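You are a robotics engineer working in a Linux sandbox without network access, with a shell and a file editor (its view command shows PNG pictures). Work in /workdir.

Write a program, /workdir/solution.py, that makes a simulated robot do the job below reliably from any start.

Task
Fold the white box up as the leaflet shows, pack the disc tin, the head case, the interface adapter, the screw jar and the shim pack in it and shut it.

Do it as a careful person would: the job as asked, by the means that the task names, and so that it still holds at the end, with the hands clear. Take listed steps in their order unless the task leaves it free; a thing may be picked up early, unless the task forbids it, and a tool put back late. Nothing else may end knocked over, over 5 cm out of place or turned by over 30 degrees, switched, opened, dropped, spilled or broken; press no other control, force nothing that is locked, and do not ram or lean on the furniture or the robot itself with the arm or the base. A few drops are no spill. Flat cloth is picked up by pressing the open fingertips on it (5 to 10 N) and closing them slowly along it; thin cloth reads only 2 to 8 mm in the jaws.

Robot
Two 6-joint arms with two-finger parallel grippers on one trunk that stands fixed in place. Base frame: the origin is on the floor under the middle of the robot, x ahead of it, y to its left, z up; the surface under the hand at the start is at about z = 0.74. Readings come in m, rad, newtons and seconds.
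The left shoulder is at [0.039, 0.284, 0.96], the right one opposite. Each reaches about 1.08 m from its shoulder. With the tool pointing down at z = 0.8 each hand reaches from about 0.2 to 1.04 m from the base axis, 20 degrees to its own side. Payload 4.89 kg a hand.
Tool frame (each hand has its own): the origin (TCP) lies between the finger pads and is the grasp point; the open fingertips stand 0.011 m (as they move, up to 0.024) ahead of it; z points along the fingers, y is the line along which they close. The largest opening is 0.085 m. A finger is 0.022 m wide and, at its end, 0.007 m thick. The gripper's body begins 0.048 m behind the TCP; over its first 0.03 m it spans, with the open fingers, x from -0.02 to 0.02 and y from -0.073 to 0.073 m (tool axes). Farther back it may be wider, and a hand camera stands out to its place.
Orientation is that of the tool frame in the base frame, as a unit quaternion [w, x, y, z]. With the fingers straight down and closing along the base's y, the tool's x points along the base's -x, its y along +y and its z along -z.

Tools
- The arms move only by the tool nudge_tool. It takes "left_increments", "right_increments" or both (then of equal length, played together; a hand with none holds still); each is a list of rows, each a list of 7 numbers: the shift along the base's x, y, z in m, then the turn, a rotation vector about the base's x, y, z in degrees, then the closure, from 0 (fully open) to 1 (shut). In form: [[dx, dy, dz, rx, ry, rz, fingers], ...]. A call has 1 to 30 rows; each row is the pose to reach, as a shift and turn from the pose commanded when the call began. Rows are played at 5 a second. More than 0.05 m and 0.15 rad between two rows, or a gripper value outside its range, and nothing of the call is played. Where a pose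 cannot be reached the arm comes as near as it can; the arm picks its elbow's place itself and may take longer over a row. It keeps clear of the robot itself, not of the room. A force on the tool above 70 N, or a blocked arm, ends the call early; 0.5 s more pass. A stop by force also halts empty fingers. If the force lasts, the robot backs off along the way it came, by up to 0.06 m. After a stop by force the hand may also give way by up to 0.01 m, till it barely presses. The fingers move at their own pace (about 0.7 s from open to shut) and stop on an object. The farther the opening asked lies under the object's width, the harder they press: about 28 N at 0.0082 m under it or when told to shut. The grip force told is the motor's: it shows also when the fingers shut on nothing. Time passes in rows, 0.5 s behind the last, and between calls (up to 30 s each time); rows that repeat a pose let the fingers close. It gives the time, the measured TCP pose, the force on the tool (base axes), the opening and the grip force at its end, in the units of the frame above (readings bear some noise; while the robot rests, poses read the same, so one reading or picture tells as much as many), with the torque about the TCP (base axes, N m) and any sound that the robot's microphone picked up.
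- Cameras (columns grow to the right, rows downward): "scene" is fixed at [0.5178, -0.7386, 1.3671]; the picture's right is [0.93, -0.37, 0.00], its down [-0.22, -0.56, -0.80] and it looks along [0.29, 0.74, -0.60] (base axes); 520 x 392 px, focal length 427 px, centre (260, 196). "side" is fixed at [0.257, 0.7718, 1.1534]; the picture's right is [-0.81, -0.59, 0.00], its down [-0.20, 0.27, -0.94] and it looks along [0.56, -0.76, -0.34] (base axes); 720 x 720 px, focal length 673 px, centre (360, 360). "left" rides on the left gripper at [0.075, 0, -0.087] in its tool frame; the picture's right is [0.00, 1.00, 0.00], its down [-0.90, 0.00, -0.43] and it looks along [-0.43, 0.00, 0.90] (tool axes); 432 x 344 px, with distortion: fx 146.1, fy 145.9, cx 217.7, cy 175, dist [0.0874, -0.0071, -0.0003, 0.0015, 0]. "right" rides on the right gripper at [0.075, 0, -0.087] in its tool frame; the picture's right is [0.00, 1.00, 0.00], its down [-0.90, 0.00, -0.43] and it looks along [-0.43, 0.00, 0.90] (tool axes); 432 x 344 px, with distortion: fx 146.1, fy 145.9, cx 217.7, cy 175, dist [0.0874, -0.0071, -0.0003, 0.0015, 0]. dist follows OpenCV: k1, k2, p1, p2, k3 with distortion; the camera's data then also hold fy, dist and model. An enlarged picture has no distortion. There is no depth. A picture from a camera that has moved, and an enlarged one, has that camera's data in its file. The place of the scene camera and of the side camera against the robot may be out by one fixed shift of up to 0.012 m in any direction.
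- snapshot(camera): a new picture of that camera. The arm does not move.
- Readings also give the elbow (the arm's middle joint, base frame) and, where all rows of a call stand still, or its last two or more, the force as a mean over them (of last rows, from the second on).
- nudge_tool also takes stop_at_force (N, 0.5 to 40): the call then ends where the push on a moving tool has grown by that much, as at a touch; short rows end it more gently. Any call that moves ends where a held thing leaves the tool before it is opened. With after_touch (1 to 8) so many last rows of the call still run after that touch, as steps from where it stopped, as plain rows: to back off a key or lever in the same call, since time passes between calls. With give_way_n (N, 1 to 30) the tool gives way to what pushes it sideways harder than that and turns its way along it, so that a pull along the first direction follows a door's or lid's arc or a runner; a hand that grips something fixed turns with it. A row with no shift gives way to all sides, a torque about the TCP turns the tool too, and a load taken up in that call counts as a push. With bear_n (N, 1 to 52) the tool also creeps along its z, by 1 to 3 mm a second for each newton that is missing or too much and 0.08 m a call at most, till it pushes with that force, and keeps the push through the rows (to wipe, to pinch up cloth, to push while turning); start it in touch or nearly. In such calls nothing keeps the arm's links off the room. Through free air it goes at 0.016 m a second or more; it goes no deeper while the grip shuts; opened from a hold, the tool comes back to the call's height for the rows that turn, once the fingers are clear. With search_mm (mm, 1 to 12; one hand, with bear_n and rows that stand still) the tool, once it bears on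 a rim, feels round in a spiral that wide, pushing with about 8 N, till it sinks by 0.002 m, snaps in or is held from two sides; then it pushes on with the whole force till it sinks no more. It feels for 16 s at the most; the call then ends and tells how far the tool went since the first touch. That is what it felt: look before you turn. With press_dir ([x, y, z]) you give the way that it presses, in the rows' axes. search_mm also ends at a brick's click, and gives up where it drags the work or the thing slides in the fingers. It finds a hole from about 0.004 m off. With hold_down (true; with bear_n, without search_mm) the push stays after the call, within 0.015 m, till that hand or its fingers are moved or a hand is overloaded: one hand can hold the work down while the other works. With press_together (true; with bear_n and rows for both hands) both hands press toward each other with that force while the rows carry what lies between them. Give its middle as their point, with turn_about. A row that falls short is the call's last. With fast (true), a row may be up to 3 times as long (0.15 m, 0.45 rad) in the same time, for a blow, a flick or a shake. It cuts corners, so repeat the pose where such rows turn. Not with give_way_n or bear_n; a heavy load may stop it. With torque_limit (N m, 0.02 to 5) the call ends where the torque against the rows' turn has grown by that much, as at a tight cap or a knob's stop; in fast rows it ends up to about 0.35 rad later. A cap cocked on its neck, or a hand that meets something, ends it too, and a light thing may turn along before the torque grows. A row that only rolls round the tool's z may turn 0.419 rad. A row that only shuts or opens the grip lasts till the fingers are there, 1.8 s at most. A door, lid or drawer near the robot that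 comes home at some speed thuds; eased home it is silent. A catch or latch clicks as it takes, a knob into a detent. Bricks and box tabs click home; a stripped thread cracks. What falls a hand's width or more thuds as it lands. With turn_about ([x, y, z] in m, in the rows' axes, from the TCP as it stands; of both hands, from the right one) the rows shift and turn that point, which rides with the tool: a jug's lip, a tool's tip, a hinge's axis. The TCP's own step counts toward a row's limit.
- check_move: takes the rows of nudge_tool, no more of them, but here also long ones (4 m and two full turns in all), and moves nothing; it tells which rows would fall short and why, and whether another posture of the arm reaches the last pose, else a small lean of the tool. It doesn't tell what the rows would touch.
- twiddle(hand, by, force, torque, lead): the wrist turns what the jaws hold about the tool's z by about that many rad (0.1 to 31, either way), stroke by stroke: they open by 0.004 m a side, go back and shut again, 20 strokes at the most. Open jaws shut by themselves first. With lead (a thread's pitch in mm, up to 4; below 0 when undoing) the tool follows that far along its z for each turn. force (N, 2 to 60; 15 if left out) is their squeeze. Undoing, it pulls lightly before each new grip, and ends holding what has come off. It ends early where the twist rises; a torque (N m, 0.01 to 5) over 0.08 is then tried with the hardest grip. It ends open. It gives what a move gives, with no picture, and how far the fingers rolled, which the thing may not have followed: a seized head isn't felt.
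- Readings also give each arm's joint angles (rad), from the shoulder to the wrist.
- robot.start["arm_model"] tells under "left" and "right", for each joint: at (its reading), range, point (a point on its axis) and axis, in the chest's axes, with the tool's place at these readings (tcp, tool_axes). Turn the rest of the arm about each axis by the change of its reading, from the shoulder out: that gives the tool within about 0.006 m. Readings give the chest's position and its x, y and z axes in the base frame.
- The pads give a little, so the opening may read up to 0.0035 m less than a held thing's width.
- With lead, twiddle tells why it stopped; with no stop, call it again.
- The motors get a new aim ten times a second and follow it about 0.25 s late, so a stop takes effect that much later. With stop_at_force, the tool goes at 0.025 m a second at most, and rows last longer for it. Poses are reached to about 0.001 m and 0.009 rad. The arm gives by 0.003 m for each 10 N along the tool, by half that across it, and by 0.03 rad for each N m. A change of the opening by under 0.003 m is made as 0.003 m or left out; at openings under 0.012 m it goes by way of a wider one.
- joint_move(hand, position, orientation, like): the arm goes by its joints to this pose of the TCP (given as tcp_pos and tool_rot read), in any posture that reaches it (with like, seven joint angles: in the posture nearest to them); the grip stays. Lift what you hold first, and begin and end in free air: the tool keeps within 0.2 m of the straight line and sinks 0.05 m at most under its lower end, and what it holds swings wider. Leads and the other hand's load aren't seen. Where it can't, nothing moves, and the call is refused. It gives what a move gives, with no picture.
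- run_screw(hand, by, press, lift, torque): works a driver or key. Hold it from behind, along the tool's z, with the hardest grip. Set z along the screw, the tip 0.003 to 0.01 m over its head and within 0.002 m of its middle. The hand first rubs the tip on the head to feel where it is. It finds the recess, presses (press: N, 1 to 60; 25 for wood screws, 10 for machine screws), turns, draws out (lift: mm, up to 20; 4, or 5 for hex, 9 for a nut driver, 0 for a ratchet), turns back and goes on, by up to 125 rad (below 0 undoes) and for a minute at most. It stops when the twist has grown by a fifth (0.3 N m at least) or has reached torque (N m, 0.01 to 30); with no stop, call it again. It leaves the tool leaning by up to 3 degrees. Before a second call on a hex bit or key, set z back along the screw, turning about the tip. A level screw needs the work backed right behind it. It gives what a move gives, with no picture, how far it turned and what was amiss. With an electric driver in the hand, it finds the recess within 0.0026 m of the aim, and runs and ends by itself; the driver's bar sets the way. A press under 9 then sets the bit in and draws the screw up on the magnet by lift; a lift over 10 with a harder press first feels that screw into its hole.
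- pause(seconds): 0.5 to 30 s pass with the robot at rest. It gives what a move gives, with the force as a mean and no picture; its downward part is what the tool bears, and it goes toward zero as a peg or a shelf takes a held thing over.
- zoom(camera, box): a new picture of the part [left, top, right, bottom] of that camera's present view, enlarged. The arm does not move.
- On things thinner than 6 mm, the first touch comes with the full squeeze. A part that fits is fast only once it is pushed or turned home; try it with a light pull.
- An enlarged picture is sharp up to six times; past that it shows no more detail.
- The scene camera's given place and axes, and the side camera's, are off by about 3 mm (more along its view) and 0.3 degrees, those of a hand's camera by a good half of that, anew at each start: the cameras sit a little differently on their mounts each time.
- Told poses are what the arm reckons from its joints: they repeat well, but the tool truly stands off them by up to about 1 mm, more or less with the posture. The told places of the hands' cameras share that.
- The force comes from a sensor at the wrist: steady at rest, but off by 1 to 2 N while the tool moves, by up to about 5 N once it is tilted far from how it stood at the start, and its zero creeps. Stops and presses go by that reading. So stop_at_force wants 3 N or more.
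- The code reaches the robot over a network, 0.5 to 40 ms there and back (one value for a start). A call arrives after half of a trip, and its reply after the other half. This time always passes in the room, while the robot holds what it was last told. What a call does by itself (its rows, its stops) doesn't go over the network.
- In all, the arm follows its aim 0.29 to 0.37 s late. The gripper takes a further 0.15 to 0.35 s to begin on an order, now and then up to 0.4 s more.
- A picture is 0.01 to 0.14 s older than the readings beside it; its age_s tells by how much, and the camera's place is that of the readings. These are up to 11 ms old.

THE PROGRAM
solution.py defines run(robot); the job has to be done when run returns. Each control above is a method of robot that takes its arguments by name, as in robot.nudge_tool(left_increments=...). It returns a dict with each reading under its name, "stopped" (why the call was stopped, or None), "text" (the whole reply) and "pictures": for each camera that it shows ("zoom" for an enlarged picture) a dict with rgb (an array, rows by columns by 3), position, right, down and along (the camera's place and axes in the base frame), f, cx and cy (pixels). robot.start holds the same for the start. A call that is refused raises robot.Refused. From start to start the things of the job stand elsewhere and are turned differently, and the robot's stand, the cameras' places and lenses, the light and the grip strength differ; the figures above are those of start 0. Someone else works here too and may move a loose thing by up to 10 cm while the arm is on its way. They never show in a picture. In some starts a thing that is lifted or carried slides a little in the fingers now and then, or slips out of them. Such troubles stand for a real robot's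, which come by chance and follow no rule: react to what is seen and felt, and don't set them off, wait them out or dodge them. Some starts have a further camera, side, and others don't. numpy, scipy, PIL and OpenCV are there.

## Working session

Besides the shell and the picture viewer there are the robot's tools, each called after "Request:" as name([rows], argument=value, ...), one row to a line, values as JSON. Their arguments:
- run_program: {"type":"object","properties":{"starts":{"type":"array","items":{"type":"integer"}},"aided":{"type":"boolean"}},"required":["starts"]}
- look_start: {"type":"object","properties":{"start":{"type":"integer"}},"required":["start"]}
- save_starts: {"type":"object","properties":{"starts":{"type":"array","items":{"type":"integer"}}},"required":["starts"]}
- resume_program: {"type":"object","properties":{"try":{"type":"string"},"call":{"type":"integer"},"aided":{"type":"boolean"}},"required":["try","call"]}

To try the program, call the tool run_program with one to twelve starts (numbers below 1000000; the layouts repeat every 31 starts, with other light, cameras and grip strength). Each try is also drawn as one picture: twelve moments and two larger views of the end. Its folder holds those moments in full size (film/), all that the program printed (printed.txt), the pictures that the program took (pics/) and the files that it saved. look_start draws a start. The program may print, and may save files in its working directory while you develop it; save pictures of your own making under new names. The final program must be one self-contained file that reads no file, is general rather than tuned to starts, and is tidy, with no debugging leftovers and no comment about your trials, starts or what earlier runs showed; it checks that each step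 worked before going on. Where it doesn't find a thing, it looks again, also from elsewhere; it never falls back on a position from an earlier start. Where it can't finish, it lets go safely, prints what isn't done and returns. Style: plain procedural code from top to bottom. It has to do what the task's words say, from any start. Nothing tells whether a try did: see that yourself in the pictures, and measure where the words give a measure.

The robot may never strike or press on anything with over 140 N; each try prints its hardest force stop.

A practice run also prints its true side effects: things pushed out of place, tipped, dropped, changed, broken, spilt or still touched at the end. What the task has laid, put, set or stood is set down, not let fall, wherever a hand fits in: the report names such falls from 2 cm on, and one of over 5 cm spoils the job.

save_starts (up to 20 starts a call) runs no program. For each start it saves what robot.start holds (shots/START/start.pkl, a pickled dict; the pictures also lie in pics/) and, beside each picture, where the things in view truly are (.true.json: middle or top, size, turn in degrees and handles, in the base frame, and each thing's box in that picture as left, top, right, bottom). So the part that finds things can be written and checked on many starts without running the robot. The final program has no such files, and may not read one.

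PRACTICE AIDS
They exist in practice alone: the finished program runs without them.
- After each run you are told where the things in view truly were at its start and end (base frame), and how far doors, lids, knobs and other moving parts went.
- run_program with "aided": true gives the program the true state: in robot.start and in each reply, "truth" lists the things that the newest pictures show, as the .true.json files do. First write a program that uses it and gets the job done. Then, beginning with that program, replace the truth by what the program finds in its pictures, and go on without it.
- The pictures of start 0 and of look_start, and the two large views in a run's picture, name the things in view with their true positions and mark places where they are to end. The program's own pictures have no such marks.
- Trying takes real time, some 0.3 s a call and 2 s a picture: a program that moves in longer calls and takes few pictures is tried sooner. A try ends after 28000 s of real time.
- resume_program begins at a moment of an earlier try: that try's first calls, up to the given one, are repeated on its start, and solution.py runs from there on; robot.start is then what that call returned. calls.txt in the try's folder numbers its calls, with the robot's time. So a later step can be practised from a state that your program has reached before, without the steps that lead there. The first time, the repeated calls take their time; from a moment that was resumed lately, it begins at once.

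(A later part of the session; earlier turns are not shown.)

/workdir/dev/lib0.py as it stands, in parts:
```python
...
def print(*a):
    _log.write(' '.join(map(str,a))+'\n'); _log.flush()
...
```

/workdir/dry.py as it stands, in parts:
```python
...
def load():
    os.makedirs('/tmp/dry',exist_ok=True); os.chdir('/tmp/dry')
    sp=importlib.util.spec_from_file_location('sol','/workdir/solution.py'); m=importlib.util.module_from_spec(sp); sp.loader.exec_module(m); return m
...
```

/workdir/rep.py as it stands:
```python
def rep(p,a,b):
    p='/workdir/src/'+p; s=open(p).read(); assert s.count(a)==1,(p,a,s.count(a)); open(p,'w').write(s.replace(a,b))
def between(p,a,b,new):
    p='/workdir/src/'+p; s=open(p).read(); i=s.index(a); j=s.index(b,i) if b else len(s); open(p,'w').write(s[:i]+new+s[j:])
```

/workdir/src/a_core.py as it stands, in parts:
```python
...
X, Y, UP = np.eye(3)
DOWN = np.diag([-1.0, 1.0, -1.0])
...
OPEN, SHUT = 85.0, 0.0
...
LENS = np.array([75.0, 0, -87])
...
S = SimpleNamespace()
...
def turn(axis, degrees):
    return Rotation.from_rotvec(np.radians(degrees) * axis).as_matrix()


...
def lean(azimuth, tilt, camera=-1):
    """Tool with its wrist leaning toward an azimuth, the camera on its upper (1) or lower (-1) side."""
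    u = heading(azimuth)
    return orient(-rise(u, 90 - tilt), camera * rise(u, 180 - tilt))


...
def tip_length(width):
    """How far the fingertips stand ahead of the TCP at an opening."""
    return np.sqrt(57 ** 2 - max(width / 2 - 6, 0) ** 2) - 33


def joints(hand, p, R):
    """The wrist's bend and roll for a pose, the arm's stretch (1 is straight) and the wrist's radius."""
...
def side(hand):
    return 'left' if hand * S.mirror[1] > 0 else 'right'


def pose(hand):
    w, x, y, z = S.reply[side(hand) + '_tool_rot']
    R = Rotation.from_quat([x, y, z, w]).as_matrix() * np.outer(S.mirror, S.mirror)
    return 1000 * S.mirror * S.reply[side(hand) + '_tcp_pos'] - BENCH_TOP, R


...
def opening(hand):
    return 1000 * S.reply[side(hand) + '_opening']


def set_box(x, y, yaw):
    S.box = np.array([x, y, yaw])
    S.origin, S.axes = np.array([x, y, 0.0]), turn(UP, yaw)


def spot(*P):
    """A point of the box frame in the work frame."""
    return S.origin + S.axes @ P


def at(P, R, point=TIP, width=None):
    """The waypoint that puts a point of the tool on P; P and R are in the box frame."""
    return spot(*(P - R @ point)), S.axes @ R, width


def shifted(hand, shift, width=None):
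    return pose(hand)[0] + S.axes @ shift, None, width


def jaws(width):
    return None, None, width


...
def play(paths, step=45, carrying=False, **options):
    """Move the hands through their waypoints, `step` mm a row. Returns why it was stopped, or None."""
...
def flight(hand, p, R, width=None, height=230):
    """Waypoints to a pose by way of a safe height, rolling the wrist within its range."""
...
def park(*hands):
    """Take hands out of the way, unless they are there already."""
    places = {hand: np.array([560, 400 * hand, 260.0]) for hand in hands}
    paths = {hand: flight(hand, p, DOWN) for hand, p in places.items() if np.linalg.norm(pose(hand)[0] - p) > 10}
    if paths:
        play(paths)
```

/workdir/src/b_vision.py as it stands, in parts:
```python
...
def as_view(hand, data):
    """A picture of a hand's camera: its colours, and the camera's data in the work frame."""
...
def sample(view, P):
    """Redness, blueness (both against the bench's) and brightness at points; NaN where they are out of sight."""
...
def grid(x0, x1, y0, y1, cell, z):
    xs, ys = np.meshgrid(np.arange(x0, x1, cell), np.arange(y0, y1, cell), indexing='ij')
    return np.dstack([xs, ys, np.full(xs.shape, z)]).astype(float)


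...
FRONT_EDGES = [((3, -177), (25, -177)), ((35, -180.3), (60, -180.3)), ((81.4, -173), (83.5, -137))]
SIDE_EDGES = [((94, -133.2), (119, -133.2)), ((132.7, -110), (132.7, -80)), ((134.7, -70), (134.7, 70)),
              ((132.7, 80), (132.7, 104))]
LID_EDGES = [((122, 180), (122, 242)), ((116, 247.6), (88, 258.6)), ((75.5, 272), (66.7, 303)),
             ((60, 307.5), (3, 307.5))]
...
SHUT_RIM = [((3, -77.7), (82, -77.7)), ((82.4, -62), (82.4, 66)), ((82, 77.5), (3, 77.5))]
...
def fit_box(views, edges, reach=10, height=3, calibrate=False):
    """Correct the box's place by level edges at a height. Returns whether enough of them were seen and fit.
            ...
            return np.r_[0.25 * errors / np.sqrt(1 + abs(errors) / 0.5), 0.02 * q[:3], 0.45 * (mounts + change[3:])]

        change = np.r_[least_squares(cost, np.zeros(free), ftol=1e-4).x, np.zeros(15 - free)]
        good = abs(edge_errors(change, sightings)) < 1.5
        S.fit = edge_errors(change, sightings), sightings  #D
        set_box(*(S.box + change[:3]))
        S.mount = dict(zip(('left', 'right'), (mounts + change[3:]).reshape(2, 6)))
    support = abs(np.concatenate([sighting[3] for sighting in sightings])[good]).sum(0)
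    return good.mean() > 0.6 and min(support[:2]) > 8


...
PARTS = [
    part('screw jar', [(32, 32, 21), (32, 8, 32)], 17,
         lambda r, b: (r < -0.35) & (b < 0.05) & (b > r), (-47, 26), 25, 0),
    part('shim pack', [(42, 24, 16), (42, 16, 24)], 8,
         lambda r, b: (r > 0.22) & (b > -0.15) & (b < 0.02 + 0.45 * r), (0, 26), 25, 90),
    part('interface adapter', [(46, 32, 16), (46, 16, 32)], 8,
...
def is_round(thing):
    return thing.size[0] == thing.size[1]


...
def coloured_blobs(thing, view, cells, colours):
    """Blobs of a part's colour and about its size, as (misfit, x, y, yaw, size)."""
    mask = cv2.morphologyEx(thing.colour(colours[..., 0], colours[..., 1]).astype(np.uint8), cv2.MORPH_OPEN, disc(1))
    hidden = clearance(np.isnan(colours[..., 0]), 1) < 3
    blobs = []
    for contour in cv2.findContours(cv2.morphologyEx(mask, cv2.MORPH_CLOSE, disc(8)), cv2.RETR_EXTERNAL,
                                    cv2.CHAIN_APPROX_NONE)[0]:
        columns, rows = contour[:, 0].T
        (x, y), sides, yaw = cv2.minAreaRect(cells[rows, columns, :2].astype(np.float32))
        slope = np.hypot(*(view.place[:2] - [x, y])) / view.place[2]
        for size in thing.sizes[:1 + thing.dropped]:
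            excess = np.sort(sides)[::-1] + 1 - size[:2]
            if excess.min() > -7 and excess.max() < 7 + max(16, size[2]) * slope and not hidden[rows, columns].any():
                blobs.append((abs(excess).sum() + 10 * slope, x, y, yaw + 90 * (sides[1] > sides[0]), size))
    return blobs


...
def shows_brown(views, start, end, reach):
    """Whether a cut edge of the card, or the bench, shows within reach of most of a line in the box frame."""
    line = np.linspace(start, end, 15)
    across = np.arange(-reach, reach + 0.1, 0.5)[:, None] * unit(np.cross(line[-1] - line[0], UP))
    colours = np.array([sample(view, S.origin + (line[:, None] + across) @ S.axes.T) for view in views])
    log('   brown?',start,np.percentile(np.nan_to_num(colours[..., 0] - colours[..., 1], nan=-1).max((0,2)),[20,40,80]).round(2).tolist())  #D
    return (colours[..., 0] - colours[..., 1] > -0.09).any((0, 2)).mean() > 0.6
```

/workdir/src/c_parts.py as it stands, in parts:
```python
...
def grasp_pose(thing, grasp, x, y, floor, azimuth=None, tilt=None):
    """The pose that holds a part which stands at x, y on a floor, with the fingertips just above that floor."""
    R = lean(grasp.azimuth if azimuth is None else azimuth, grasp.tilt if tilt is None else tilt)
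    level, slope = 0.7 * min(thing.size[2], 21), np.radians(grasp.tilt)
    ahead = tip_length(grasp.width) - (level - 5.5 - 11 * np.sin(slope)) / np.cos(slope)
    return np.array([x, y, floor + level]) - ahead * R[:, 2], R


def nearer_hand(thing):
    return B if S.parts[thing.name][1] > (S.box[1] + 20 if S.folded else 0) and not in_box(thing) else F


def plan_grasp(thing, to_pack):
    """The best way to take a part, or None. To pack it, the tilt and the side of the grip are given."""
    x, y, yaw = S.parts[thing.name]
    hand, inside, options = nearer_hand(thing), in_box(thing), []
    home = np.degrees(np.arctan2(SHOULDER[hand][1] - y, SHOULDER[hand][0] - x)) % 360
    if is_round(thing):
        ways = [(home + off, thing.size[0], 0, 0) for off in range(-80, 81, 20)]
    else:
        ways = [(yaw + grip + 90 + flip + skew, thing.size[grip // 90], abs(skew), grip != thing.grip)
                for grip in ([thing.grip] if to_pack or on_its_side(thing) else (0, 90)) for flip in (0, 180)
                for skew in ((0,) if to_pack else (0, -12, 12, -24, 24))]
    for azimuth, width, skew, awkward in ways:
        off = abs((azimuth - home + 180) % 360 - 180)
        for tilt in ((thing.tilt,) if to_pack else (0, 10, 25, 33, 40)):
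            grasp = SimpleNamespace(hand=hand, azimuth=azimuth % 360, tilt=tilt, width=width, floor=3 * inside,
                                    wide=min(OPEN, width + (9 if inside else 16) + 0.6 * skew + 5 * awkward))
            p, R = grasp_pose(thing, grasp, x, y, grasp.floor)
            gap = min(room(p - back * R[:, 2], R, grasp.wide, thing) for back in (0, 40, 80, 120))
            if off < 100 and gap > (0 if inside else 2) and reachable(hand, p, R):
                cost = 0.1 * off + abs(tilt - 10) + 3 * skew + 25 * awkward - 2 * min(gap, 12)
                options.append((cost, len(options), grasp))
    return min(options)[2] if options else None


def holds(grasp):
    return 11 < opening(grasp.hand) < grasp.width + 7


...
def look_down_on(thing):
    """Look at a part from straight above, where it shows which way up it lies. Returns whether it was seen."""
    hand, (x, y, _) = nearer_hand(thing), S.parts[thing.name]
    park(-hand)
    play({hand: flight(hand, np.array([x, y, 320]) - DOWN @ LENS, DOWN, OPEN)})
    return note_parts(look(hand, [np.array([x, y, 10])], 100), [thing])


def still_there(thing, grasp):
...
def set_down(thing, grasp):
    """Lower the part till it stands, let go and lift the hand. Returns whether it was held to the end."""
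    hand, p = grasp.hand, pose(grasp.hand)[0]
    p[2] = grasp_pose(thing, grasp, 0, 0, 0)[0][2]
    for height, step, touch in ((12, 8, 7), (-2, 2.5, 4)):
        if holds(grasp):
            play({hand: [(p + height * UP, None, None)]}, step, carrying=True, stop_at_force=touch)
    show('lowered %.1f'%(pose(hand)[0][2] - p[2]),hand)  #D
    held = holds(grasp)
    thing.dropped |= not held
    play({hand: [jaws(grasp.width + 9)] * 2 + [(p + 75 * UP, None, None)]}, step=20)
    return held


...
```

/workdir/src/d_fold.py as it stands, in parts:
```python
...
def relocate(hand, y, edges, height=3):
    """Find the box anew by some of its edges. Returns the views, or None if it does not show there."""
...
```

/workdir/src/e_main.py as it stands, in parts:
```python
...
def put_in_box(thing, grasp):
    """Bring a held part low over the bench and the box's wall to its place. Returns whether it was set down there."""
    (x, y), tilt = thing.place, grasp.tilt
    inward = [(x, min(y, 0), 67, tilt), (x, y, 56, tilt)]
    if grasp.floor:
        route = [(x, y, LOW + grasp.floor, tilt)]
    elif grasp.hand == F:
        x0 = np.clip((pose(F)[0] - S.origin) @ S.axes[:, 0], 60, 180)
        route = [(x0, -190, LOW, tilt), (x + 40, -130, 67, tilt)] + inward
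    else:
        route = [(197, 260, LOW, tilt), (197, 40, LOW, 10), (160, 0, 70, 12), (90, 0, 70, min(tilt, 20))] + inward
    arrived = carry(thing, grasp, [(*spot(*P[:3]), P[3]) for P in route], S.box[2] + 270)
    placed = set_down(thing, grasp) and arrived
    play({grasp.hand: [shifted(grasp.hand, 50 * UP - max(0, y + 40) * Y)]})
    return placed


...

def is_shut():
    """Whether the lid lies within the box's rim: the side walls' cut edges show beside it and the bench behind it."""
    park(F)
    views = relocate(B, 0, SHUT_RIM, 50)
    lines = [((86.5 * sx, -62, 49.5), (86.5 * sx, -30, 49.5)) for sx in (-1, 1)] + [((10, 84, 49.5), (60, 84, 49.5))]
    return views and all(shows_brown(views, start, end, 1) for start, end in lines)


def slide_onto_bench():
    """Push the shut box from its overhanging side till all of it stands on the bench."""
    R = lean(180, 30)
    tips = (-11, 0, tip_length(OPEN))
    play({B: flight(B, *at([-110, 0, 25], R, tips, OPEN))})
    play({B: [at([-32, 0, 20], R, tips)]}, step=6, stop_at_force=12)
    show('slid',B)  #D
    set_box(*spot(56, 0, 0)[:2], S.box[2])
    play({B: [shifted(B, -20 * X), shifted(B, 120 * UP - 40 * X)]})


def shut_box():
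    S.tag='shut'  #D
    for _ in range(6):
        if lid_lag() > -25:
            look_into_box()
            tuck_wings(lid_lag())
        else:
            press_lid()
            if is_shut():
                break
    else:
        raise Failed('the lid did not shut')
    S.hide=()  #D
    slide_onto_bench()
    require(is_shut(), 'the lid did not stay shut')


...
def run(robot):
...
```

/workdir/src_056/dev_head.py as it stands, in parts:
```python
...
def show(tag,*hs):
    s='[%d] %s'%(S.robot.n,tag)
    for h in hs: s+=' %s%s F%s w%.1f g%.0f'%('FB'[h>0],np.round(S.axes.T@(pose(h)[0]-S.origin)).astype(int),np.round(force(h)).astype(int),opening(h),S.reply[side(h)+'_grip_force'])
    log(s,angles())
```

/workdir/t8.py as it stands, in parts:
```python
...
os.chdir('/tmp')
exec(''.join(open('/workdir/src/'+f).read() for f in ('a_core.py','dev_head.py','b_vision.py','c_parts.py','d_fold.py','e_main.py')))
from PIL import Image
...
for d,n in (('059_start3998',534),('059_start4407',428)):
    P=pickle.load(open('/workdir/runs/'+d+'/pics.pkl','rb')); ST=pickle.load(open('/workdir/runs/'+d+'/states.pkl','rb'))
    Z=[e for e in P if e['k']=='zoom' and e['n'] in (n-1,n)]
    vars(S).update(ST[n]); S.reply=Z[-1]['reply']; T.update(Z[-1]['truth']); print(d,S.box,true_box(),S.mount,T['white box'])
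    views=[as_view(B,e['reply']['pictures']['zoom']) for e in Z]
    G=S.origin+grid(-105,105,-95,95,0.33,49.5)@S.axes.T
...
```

View /workdir/m.png

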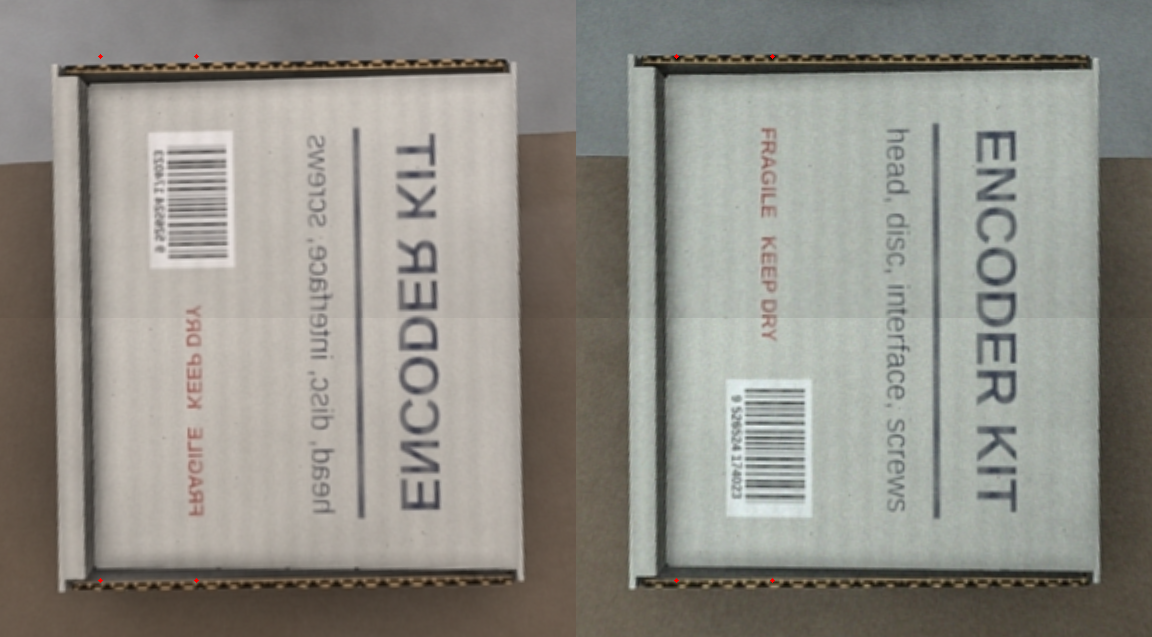

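```bash
cd /workdir && python3 - <<'E'
from rep import *
between('e_main.py','def is_shut():','def shut_box():','''def is_shut():
    """Whether the lid lies within the box's rim: the side walls' cut edges show beside it and the bench behind it."""
    park(F)
    views = relocate(B, 0, SHUT_RIM, 50)
    return (views and shows_brown(views, (10, 85, 49.5), (60, 85, 49.5), 1)
            and all(shows_brown(views, (85.5 * sx, -62, 49.5), (85.5 * sx, -30, 49.5), 3.5) for sx in (-1, 1)))


def slide_onto_bench():
    """Push the shut box from its overhanging side till all of it stands on the bench."""
    R = lean(180, 30)
    tips = (-11, 0, tip_length(OPEN))
    play({B: flight(B, *at([-110, 0, 25], R, tips, OPEN))})
    goal = at([-32, 0, 20], R, tips)
    for limit in (12, 16, 20):
        if not play({B: [goal]}, step=6, stop_at_force=limit):
            break
    show('slid',B)  #D
    set_box(*spot(max(0, 56 - np.linalg.norm(goal[0] - pose(B)[0])), 0, 0)[:2], S.box[2])
    play({B: [shifted(B, -20 * X), shifted(B, 120 * UP - 40 * X)]})


''')
rep('c_parts.py',"level, slope = 0.7 * min(thing.size[2], 21), np.radians(grasp.tilt)","level, slope = 0.7 * min(thing.size[2], 21), np.radians(abs(grasp.tilt))")
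rep('c_parts.py',"(0, 10, 25, 33, 40)):","(0, 10, 25, 33, 40, -15, -25, -35)):")
rep('c_parts.py',"""    hand, (x, y, _) = nearer_hand(thing), S.parts[thing.name]
    park(-hand)
    play({hand: flight(hand, np.array([x, y, 320]) - DOWN @ LENS, DOWN, OPEN)})
""","""    hand, (x, y, _) = nearer_hand(thing), S.parts[thing.name]
    p = np.array([x, y, 320]) - DOWN @ LENS
    shift = next((shift for shift in range(0, 400, 10) if joints(hand, p - shift * X, DOWN)[1] < 0.95), 400)
    park(-hand)
    play({hand: flight(hand, p - shift * X, DOWN, OPEN)})
""")
rep('c_parts.py',"Look at a part from straight above, where it shows which way up it lies. Returns whether it was seen.","Look at a part from as straight above as the arm can, to see which way up it lies. Returns whether it showed.")
rep('e_main.py',"(160, 0, 70, 12), (90, 0, 70, min(tilt, 20))] + inward","(160, -20, 70, 12), (90, -20, 70, min(tilt, 20))] + inward")
rep('b_vision.py',"""        slope = np.hypot(*(view.place[:2] - [x, y])) / view.place[2]
""","""        sight = (view.place[:2] - [x, y]) @ turn(UP, yaw)[:2, :2] / view.place[2]
        slope = np.hypot(*sight)
        along, across = sides - 2 * (thing.sizes[0][2] - thing.level) * abs(sight)
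""")
rep('b_vision.py',"yaw + 90 * (sides[1] > sides[0]), size))","yaw + 90 * (across > along), size))")
rep('b_vision.py','''"""Blobs of a part's colour and about its size, as (misfit, x, y, yaw, size)."""''','''"""Blobs of a part's colour and about its size, as (misfit, x, y, yaw, size). A slanting view stretches them."""''')
E
grep -n "mkdir\|chdir" t8.py >/dev/null; cat > t9.py <<'E'
import sys,glob,pickle,numpy as np,os
os.chdir('/tmp')
src=''.join(open('/workdir/src/'+f).read() for f in ('a_core.py','dev_head.py','b_vision.py','c_parts.py','d_fold.py','e_main.py'))
src=src.replace("        slope = np.hypot(*sight)\n","        slope = np.hypot(*sight); S.dbg=getattr(S,'dbg',[])+[(x,y,yaw,sides,abs(sight))]\n")
exec(src)
R=[]
for d in sorted(glob.glob('/workdir/runs/05[69]_*')):
    if not os.path.exists(d+'/pics.pkl'): continue
    P=pickle.load(open(d+'/pics.pkl','rb')); ST=pickle.load(open(d+'/states.pkl','rb'))
    Z=[e for e in P if e['k']=='zoom' and e['tag'] in('pack','survey')]
    for i,e in enumerate(Z):
        if e['n'] not in ST or (i>16 and e['tag']=='survey' and i%3): continue
        vars(S).update(ST[e['n']]); S.reply=e['reply']
        if not hasattr(S,'bench') or not any(S.bench_colour['left']): continue
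        hand=B if side(B)==e['kw']['camera'] else F
        v=as_view(hand,e['reply']['pictures']['zoom'])
        for t in PARTS:
            tr=e['truth'].get(t.name)
            if not tr or is_round(t) or tr['n']<e['n']-1 or tr['centre'][2]>0.7495: continue
            x,y,yaw=1000*tr['centre'][0],1000*tr['centre'][1]*S.mirror[1],tr['yaw']*S.mirror[1]
            cells=grid(x-60,x+60,y-60,y+60,1,t.level); S.dbg=[]
            for b in coloured_blobs(t,v,cells,sample(v,cells)):
                g=min(S.dbg,key=lambda q:np.hypot(q[0]-b[1],q[1]-b[2]))
                k=int(abs((g[2]-yaw+90)%180-90)>45)
                s,si=np.array(g[3]),g[4]
                R.append((PARTS.index(t),s[k]-t.size[0],s[1-k]-t.size[1],si[k],si[1-k],s[k]-s[1-k],abs((b[3]-yaw+90)%180-90)))
R=np.array(R)
for k in (1,2,4):
    r=R[R[:,0]==k]; ex=np.r_[r[:,1],r[:,2]]; sl=np.r_[r[:,3],r[:,4]]; h=2*(PARTS[k].sizes[0][2]-PARTS[k].level)
    m=r[:,5]-h*(r[:,3]-r[:,4])
    print(PARTS[k].name,len(r),'fit',np.polyfit(sl,ex,1),'h',h,'max slope',sl.max().round(2),'old margin',np.sort(r[:,5])[:5],'new',np.sort(m)[:5],'yaw err',np.sort(r[:,6])[-4:])
E
time python3 t9.py; python3 - <<'E'
import subprocess
print(subprocess.run("python3 dig.py 059 2>&1 | sed -E 's/ \\| (crease|nest|top|flapabove|flapdownFz|seat|squeeze|brown|edge|pushmax) [^|]*//g' | cut -c1-230 | head -50",shell=True,capture_output=True,text=True,cwd='/workdir').stdout)
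E
```

```text
shim pack 92 fit [14.3  1.5] h 16 max slope 1.14 old margin [ 1.7  6.   7.  13.9 14. ] new [14.9 15.2 15.9 16.  16. ] yaw err [1.  1.  1.  1.1]
interface adapter 83 fit [12.7  0.5] h 16 max slope 1.47 old margin [6.4 6.6 8.4 8.4 9.1] new [ 9.6  9.6  9.6  9.9 10. ] yaw err [0.8 0.9 0.9 1. ]
head case 108 fit [4.3 1.5] h 6 max slope 0.88 old margin [4.  8.  9.  9.1 9.2] new [ 2.   9.4  9.5 10.2 10.5] yaw err [1.2 1.2 1.2 1.3]
059_start3102 surveys 3 | clamp 3 | rel 1,0,0| nest 84,80 | closeFz 3,6,17,2,5,5,4,2 | pinch w9.3 g14,w9.3 g14| top 90| flapdownFz 1,2 | lag -1,-1,-45| pushmax 10 | low 0.0,0.3,3.8,3.6,3.3,3.2,3.1 | err x-0.2..3.2 y-0.4..0.8| shor
059_start3332 surveys 3 | clamp 3 | rel 4,0,0| nest 84,79 | closeFz 4,9,26,4,5,6,4,7 | pinch w9.3 g22,w9.3 g22| top 91| flapdownFz 3,4 | lag -2,-2,-46| pushmax 10 | low 0.9,0.0,3.8,3.0,4.4,3.4,3.3 | err x-1.5..2.4 y-1.8..-0.1| sho
059_start3535 surveys 3 | clamp 3 | rel 6,0,0| nest 85,79 | closeFz 3,9,26,2,5,13,4,5 | pinch w9.2 g27,w9.2 g27| top 90| flapdownFz 4,5 | lag 0,0,-47| pushmax 7 | low 0.5,-0.5,3.3,4.1,3.7,3.3,2.8 | err x-0.6..1.7 y-1.6..0.0| short
      [347] missed disc tin B[193 353  35] F[0 1 2] w69.6 g0 [642  -4  -1] t0 BaWa 51,LeLiWi 39,Li 49,LiFl 98,RiLiWi 38
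059_start3755 surveys 3 | clamp 4 | rel 0,-1,0| nest 84,81 | closeFz -1,6,18,2,4,5,4,7 | pinch w9.4 g14,w9.4 g14| top 90| flapdownFz 3,4 | lag -1,-1,-44| pushmax 13 | low 0.1,0.3,4.1,3.5,2.3,4.7,38.5,3.6,3.8 | err x-0.4..2.0 y-1.0
         in box disc tin None [0.807, 0.323, 0.748] 95.0
059_start3998 surveys 5 | clamp 4 | rel 1,0,0| nest 83,79 | closeFz 6,9,26,3,6,10,4,5 | pinch w21.6 g18,w9.2 g19| top 90| flapdownFz 1,2,0,0,0,0 | lag -1,-1,-45,-54,-54,-54,-54| pushmax 9 | low -0.1,3.8,3.1,4.2,3.3,7.0 | err x-1.4
      blank moved [765.   62.2  29.1] [763.8  63.7  28.7]
      blank moved [765.   62.1  29.1] [763.8  63.8  28.7]
      [422] missed disc tin F[ 165 -270   28] F[0 0 0] w0.0 g16 [646  -7  -2] t0 BaWa 51?,LeLiWi 38?,Li 50,LiFl 99?,RiLiWi 40
         found disc tin None [0.896, 0.31, 0.748] -14.0
      FAILED the lid did not shut
059_start4212 surveys 3 | clamp 4 | rel 0,-1,-1| nest 84,80 | closeFz 3,9,31,2,8,10,3,5 | pinch w9.3 g37,w9.3 g37| top 91| flapdownFz 2,2 | lag 14,14,-45| pushmax 7 | low 0.7,0.1,0.7,4.3,7.5,4.0,4.2,6.5,12.7,3.5 | err x-0.7..1.5 y
         in box head case None [0.709, 0.109, 0.749] -176.0
059_start4407 surveys 3 | clamp 4 | rel 0,0,0| nest 84,81 | closeFz 4,7,21,3,5,3,6,8 | pinch w9.4 g15,w9.4 g15| top 91| flapdownFz 0,3 | lag -1,0,-45| pushmax 6 | low -0.2,4.1,3.4,4.4,3.8,3.5 | err x-1.1..1.7 y-1.1..-0.2| short 0
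      [279] missed screw jar F[  -4 -299   30] F[0 1 0] w0.0 g30 [640  -2   0] t0 BaWa 91?,LeLiWi 41,Li 50,LiFl 98?,RiLiWi 71?
      FAILED the lid did not stay shut
059_start4628 surveys 3 | clamp 3 | rel 4,-1,-1| nest 86,79 | closeFz 5,15,36,4,7,8,6,7 | pinch w22.3 g20,w9.2 g20| top 92| flapdownFz 3,3 | lag 1,1,-45| pushmax 6 | low 0.5,0.0,4.3,8.4,4.0,2.4,2.4 | err x-1.3..0.6 y-1.8..0.0| sho
      [38] missed head case B[251 166  30] F[-1  0  0] w0.0 g19 [ 828 -143   21] t0 
         found head case None [0.919, 0.107, 0.749] 101.0
059_start4849 surveys 3 | clamp 3 | rel 2,-1,-1| nest 85,81 | closeFz 4,10,31,3,5,7,6,8 | pinch w9.2 g30,w9.2 g30| top 90| flapdownFz 3,4 | lag 1,0,-46| pushmax 7 | low 0.0,-0.3,4.1,3.0,4.5,3.6,2.8 | err x-0.9..1.5 y-1.0..0.7| sho
059_start5073 surveys 3 | clamp 3 | rel 4,0,0| nest 84,80 | closeFz 3,7,22,3,7,12,3,4 | pinch w9.2 g15,w9.2 g15| top 90| flapdownFz 0 | lag | pushmax 0 | low -0.0,-0.1,3.7,3.0,4.1,2.5,68.8 | err x-0.6..2.2 y-1.2..-0.3| short 0
         in box head case None [0.76, -0.004, 0.749] -179.0
      FAILED the head case cannot be reached
059_start5294 surveys 3 | clamp 3 | rel 3,0,1| nest 84,79 | closeFz 1,7,27,1,4,9,3,6 | pinch w9.2 g10,w9.2 g10| top 90| flapdownFz 2,3 | lag -3,-3,-45| pushmax 18 | low -0.7,0.7,4.0,3.3,4.0,4.0,3.2 | err x-1.2..1.2 y-0.6..0.8| sho
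059_start5494 surveys 3 | clamp 3 | rel 4,0,1| nest 84,80 | closeFz 3,5,20,2,5,6,3,6 | pinch w9.2 g12,w9.2 g12| top 90| flapdownFz 2 | lag | pushmax 0 | low 0.2,4.2,3.0 | err x-0.6..1.7 y-1.5..0.2| short 12188
      [320] missed interface adapter F[ 443 -284   31] F[-2  2  1] w52.4 g38 [639  -1  -1] t0 BaWa 52,LeLiWi 41,Li 50,LiFl 98,RiLiWi 39

real	0m9.693s
user	0m5.944s
sys	0m0.855s
```

```bash
cd /workdir && python3 - <<'E'
from rep import *
rep('c_parts.py',"return 11 < opening(grasp.hand) < grasp.width + 7","return 11 < opening(grasp.hand) < grasp.width + 9")
rep('c_parts.py',"play({hand: [jaws(grasp.width + 9)] * 2 +","play({hand: [jaws(max(opening(hand), grasp.width) + 9)] * 2 +")
E
cat > t10.py <<'E'
import sys,glob,pickle,numpy as np,os,re
os.chdir('/tmp')
src=''.join(open('/workdir/src/'+f).read() for f in ('a_core.py','dev_head.py','b_vision.py','c_parts.py','d_fold.py','e_main.py'))
src=src.replace("    return good.mean() > 0.6 and","    S.dbg=(len(good),good.mean().round(2),support[:2].round().tolist())\n    return good.mean() > 0.6 and")
exec(src)
for d in sorted(glob.glob('/workdir/runs/05[69]_*')):
    if not os.path.exists(d+'/pics.pkl'): continue
    P=pickle.load(open(d+'/pics.pkl','rb')); ST=pickle.load(open(d+'/states.pkl','rb'))
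    Z=[e for e in P if e['k']=='zoom' and e['tag']=='survey']
    out=[]
    for a,b in zip(Z,Z[1:]):
        if b['n']!=a['n']+3 or a['kw']['camera']==b['kw']['camera']: continue
        vars(S).update(ST[b['n']-1]); S.reply=b['reply']
        if pose(F)[0][2]>160 or pose(B)[0][2]>160: continue
        views=[as_view(h,e['reply']['pictures']['zoom']) for h,e in ((F,a),(B,b))]
        S.dbg=None; ok=fit_box(views, FRONT_EDGES + SIDE_EDGES + LID_EDGES)
        out.append((bool(ok),S.dbg))
    print(d[-9:],str(out).replace('np.float64',''))
E
python3 t10.py
```

```text
6_start13 [(True, (150, (0.81), [82.0, 45.0]))]
6_start16 [(True, (148, (1.0), [83.0, 74.0]))]
6_start18 [(True, (148, (0.96), [80.0, 68.0]))]
6_start21 [(True, (148, (0.77), [83.0, 40.0]))]
6_start26 [(True, (144, (0.96), [79.0, 68.0]))]
6_start28 [(True, (150, (0.89), [69.0, 74.0]))]
6_start29 [(True, (146, (1.0), [81.0, 74.0]))]
6_start31 [(True, (150, (1.0), [85.0, 74.0]))]
6_start32 [(True, (150, (0.81), [82.0, 45.0]))]
6_start33 [(True, (149, (0.96), [78.0, 74.0])), (True, (149, (0.9), [71.0, 72.0]))]
start3102 [(True, (150, (0.93), [74.0, 74.0]))]
start3332 [(True, (149, (0.69), [78.0, 31.0]))]
start3535 [(True, (149, (0.81), [65.0, 64.0]))]
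start3755 [(True, (148, (0.98), [83.0, 71.0]))]
start3998 [(False, (142, (0.54), [59.0, 23.0])), (False, (142, (0.55), [57.0, 27.0])), (True, (142, (0.63), [62.0, 34.0]))]
start4212 [(True, (147, (1.0), [82.0, 74.0]))]
start4407 [(True, (150, (0.96), [85.0, 68.0]))]
start4628 [(True, (146, (1.0), [81.0, 74.0]))]
start4849 [(True, (150, (0.91), [85.0, 61.0]))]
start5073 [(True, (143, (0.8), [50.0, 73.0]))]
start5294 [(True, (148, (1.0), [83.0, 74.0]))]
```

```bash
cd /workdir; ls; wc -l src/*.py; cat t10.py; cat mk.sh final.py
```

```text
__pycache__
boxm.py
dev
dig.py
dry.py
edge_all.py
final.py
geo.py
layouts.pkl
lint.py
m.png
m2.png
mk.sh
mont.py
ortho.py
pics
rep.py
res.py
runs
sheet0.png
sheet1.png
shots
solution.py
src
src_039
src_044
src_056
start0
survey.py
t10.py
t2.py
t3.py
t4.py
t5.py
t6.py
t7.py
t8.py
t9.py
t_outline.py
vis.py
  243 src/a_core.py
  375 src/b_vision.py
  313 src/c_parts.py
  489 src/d_fold.py
   34 src/dev_head.py
  185 src/e_main.py
   11 src/x1.py
   31 src/x_data.py
   47 src/x_dry.py
 1728 total
import sys,glob,pickle,numpy as np,os,re
os.chdir('/tmp')
src=''.join(open('/workdir/src/'+f).read() for f in ('a_core.py','dev_head.py','b_vision.py','c_parts.py','d_fold.py','e_main.py'))
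src=src.replace("    return good.mean() > 0.6 and","    S.dbg=(len(good),good.mean().round(2),support[:2].round().tolist())\n    return good.mean() > 0.6 and")
exec(src)
for d in sorted(glob.glob('/workdir/runs/05[69]_*')):
    if not os.path.exists(d+'/pics.pkl'): continue
    P=pickle.load(open(d+'/pics.pkl','rb')); ST=pickle.load(open(d+'/states.pkl','rb'))
    Z=[e for e in P if e['k']=='zoom' and e['tag']=='survey']
    out=[]
    for a,b in zip(Z,Z[1:]):
        if b['n']!=a['n']+3 or a['kw']['camera']==b['kw']['camera']: continue
        vars(S).update(ST[b['n']-1]); S.reply=b['reply']
        if pose(F)[0][2]>160 or pose(B)[0][2]>160: continue
        views=[as_view(h,e['reply']['pictures']['zoom']) for h,e in ((F,a),(B,b))]
        S.dbg=None; ok=fit_box(views, FRONT_EDGES + SIDE_EDGES + LID_EDGES)
        out.append((bool(ok),S.dbg))
    print(d[-9:],str(out).replace('np.float64',''))
#!/bin/bash
# ./mk.sh [extra.py] : dev build with logging
cd /workdir/src; cat a_core.py dev_head.py b_vision.py c_parts.py d_fold.py e_main.py "$@" > ../solution.py; python3 -m py_compile ../solution.py
"""final.py : build the final solution.py (no dev code)"""
import re,py_compile
out=[]
for f in ('a_core','b_vision','c_parts','d_fold','e_main'):
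    out+=[l for l in open('/workdir/src/%s.py'%f).read().split('\n')[:-1] if not l.rstrip().endswith('#D')]
s='\n'.join(out)+'\n'
assert not re.search(r'\b(log|show|dump|Spy|true_box)\(',s.replace('np.log(','')) and 'S.tag' not in s and 'S.fit' not in s and 'S.hide' not in s
open('/workdir/solution.py','w').write(s); py_compile.compile('/workdir/solution.py',doraise=True)
print(len(out),'lines; longest',max(map(len,out)))
```

```bash
cd /workdir; cat src/a_core.py
```

```text
"""Fold the white box, pack the five kit parts in it and shut it.

Lengths are in mm and angles in degrees. The work frame is the robot's base frame lifted to the
bench top, and mirrored where the blank lies the other way round, so that the box's front always
faces the hand F and its lid the hand B. The box frame has its origin in the middle of the box's
floor, y toward the lid and x away from the robot.
"""
import re
from types import SimpleNamespace

import cv2
import numpy as np
from scipy.optimize import least_squares
from scipy.spatial.transform import Rotation

F, B = -1, 1
X, Y, UP = np.eye(3)
DOWN = np.diag([-1.0, 1.0, -1.0])
BENCH_TOP = np.array([0, 0, 740.0])
SHOULDER = {hand: np.array([60, 420 * hand, 220.0]) for hand in (F, B)}
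OPEN, SHUT = 85.0, 0.0

# In the tool's axes: the hand camera, the end of the shut fingers and the corners of that end.
LENS = np.array([75.0, 0, -87])
TIP = (0, 0, 24)
TIP_CORNERS = np.array([[x, y, z] for x in (-11.0, 11.0) for y, z in ((-6, 24), (6, 24), (-13, 18), (13, 18))])

# All that is known so far: the robot's last reply, the box's place, the parts' places and the map of the bench.
S = SimpleNamespace()


class Failed(Exception):
    """A step that could not be done."""


def require(result, trouble):
    if not result:
        raise Failed(trouble)
    return result


# ---------------------------------------------------------------- geometry

def unit(v):
    return np.asarray(v, float) / np.linalg.norm(v)


def turn(axis, degrees):
    return Rotation.from_rotvec(np.radians(degrees) * axis).as_matrix()


def blend(R0, R1, share):
    return Rotation.from_rotvec(Rotation.from_matrix(R1 @ R0.T).as_rotvec() * share).as_matrix() @ R0


def angle_between(R0, R1):
    return np.degrees(Rotation.from_matrix(R1 @ R0.T).magnitude())


def heading(azimuth):
    return turn(UP, azimuth) @ X


def rise(u, degrees):
    """The level direction u, raised by an angle."""
    return u * np.cos(np.radians(degrees)) + UP * np.sin(np.radians(degrees))


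def orient(z, x):
    z = unit(z)
    x = unit(x - z * (z @ x))
    return np.stack([x, np.cross(z, x), z], 1)


def lean(azimuth, tilt, camera=-1):
    """Tool with its wrist leaning toward an azimuth, the camera on its upper (1) or lower (-1) side."""
    u = heading(azimuth)
    return orient(-rise(u, 90 - tilt), camera * rise(u, 180 - tilt))


def slant(azimuth, tilt, camera=1):
    """Like lean, but rolled so that the fingers' flat side lies along a crease that runs in y."""
    z = -rise(heading(azimuth), 90 - tilt)
    x = np.cross(z, Y)
    return orient(z, camera * x * np.sign(x[2]))


def upper_tip(R):
    return 11 * np.sign(R[2, 0]), 0, 24


def lower_tip(R):
    return -11 * np.sign(R[2, 0]), 0, 24


def tip_length(width):
    """How far the fingertips stand ahead of the TCP at an opening."""
    return np.sqrt(57 ** 2 - max(width / 2 - 6, 0) ** 2) - 33


def joints(hand, p, R):
    """The wrist's bend and roll for a pose, the arm's stretch (1 is straight) and the wrist's radius."""
    wrist = p - 242 * R[:, 2] - SHOULDER[hand]
    radius = np.hypot(*wrist[:2])
    u = heading(np.degrees(np.arctan2(wrist[1], wrist[0]) + hand * np.arcsin(min(1, 134 / radius))))
    link = unit(np.cross(R[:, 2], np.cross(UP, u)))
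    end = wrist - 100 * link
    roll = np.degrees(np.arctan2(np.cross(link, R[:, 0]) @ R[:, 2], -link @ R[:, 0]))
    return roll, np.hypot(end @ u, end[2]) / 817, radius


def reachable(hand, p, R):
    roll, stretch, radius = joints(hand, p, R)
    return abs(roll) < 168 and stretch < 0.985 and radius > 305


def within_reach(hand, p, R):
    """The pose, leaned about the fingertips toward the shoulder if the arm is too short for it."""
    tip = p + R @ TIP
    axis = unit(np.cross(R[:, 2], tip - SHOULDER[hand]))
    for angle in np.arange(0, 30, 0.25):
        leaned = turn(axis, angle) @ R
        if joints(hand, tip - leaned @ TIP, leaned)[1] < 0.99:
            break
    return tip - leaned @ TIP, leaned


# ---------------------------------------------------------------- readings and moves

def side(hand):
    return 'left' if hand * S.mirror[1] > 0 else 'right'


def pose(hand):
    w, x, y, z = S.reply[side(hand) + '_tool_rot']
    R = Rotation.from_quat([x, y, z, w]).as_matrix() * np.outer(S.mirror, S.mirror)
    return 1000 * S.mirror * S.reply[side(hand) + '_tcp_pos'] - BENCH_TOP, R


def force(hand):
    """The force on the tool, in the box's axes."""
    return S.axes.T @ (S.mirror * S.reply[side(hand) + '_ft_force'])


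def opening(hand):
    return 1000 * S.reply[side(hand) + '_opening']


def set_box(x, y, yaw):
    S.box = np.array([x, y, yaw])
    S.origin, S.axes = np.array([x, y, 0.0]), turn(UP, yaw)


def spot(*P):
    """A point of the box frame in the work frame."""
    return S.origin + S.axes @ P


def at(P, R, point=TIP, width=None):
    """The waypoint that puts a point of the tool on P; P and R are in the box frame."""
    return spot(*(P - R @ point)), S.axes @ R, width


def shifted(hand, shift, width=None):
    return pose(hand)[0] + S.axes @ shift, None, width


def jaws(width):
    return None, None, width


def rows_for(paths, step):
    """Cut the hands' waypoints (position, orientation, opening; None keeps one) into rows of equal number."""
    last = {hand: (*pose(hand), S.width[side(hand)]) for hand in paths}
    rows = {hand: [] for hand in paths}
    for points in zip(*paths.values()):
        goal = {hand: [old if new is None else new for old, new in zip(last[hand], point)]
                for hand, point in zip(paths, points)}
        goal = {hand: (*within_reach(hand, p, R), width) for hand, (p, R, width) in goal.items()}
        count = max(max(np.linalg.norm(goal[hand][0] - last[hand][0]) / step,
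                        angle_between(last[hand][1], goal[hand][1]) / 8.3, 1) for hand in paths)
        for hand, (p, R, width) in goal.items():
            for t in np.linspace(0, 1, int(np.ceil(count)) + 1)[1:]:
                rows[hand].append((last[hand][0] + t * (p - last[hand][0]), blend(last[hand][1], R, t), width))
        last = goal
    return rows


def increment(base, row):
    shift = S.mirror * (row[0] - base[0]) / 1000
    rotation = Rotation.from_matrix(row[1] @ base[1].T * np.outer(S.mirror, S.mirror)).as_rotvec()
    return [float(v) for v in (*shift, *np.degrees(rotation), np.clip(1 - row[2] / OPEN, 0, 1))]


def play(paths, step=45, carrying=False, **options):
    """Move the hands through their waypoints, `step` mm a row. Returns why it was stopped, or None."""
    rows = rows_for(paths, step)
    base = {hand: pose(hand) for hand in paths}
    hitches = 0
    while any(rows.values()):
        count = min(30, *map(len, rows.values()))
        while any(angle_between(base[hand][1], row[1]) > 165 for hand in rows for row in rows[hand][:count]):
            count -= 1
        increments = {side(hand) + '_increments': [increment(base[hand], row) for row in rows[hand][:count]]
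                      for hand in rows}
        S.reply = S.robot.nudge_tool(**increments, **options)
        stopped, text = S.reply['stopped'], S.reply['text']
        S.clicks += sum(line.count('click') for line in text.split('\n') if line.startswith('heard'))
        last_row = re.search(r'(?:stopped in|as far as the arm can:) row (\d+)', text)
        if last_row:
            count = np.clip(int(last_row.group(1)) - bool(stopped), 1, count)
        for hand in rows:
            base[hand], S.width[side(hand)] = rows[hand][count - 1], rows[hand][count - 1][2]
            del rows[hand][:count]
        if stopped and (carrying or 'held thing left' not in stopped):
            return stopped
        if stopped or last_row:
            hitches += 1
            if hitches > 10:
                return 'the arm does not get there'
            rows, base = rows_for(rows, step + 1), {hand: pose(hand) for hand in paths}
    return None


def wait(seconds):
    S.reply = S.robot.pause(seconds=seconds)


def flight(hand, p, R, width=None, height=230):
    """Waypoints to a pose by way of a safe height, rolling the wrist within its range."""
    p0, R0 = pose(hand)
    high0, high = (q + UP * max(0, height - q[2]) for q in (p0, p))
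    roll = joints(hand, high, R)[0] - joints(hand, high0, R0)[0]
    halfway = blend(R0 @ turn(UP, -roll / 2), R @ turn(UP, roll / 2), 0.5)
    return [(high0, R0, None), ((high0 + high) / 2, halfway, width), (high, R, width), (p, R, width)]


def park(*hands):
    """Take hands out of the way, unless they are there already."""
    places = {hand: np.array([560, 400 * hand, 260.0]) for hand in hands}
    paths = {hand: flight(hand, p, DOWN) for hand, p in places.items() if np.linalg.norm(pose(hand)[0] - p) > 10}
    if paths:
        play(paths)
```

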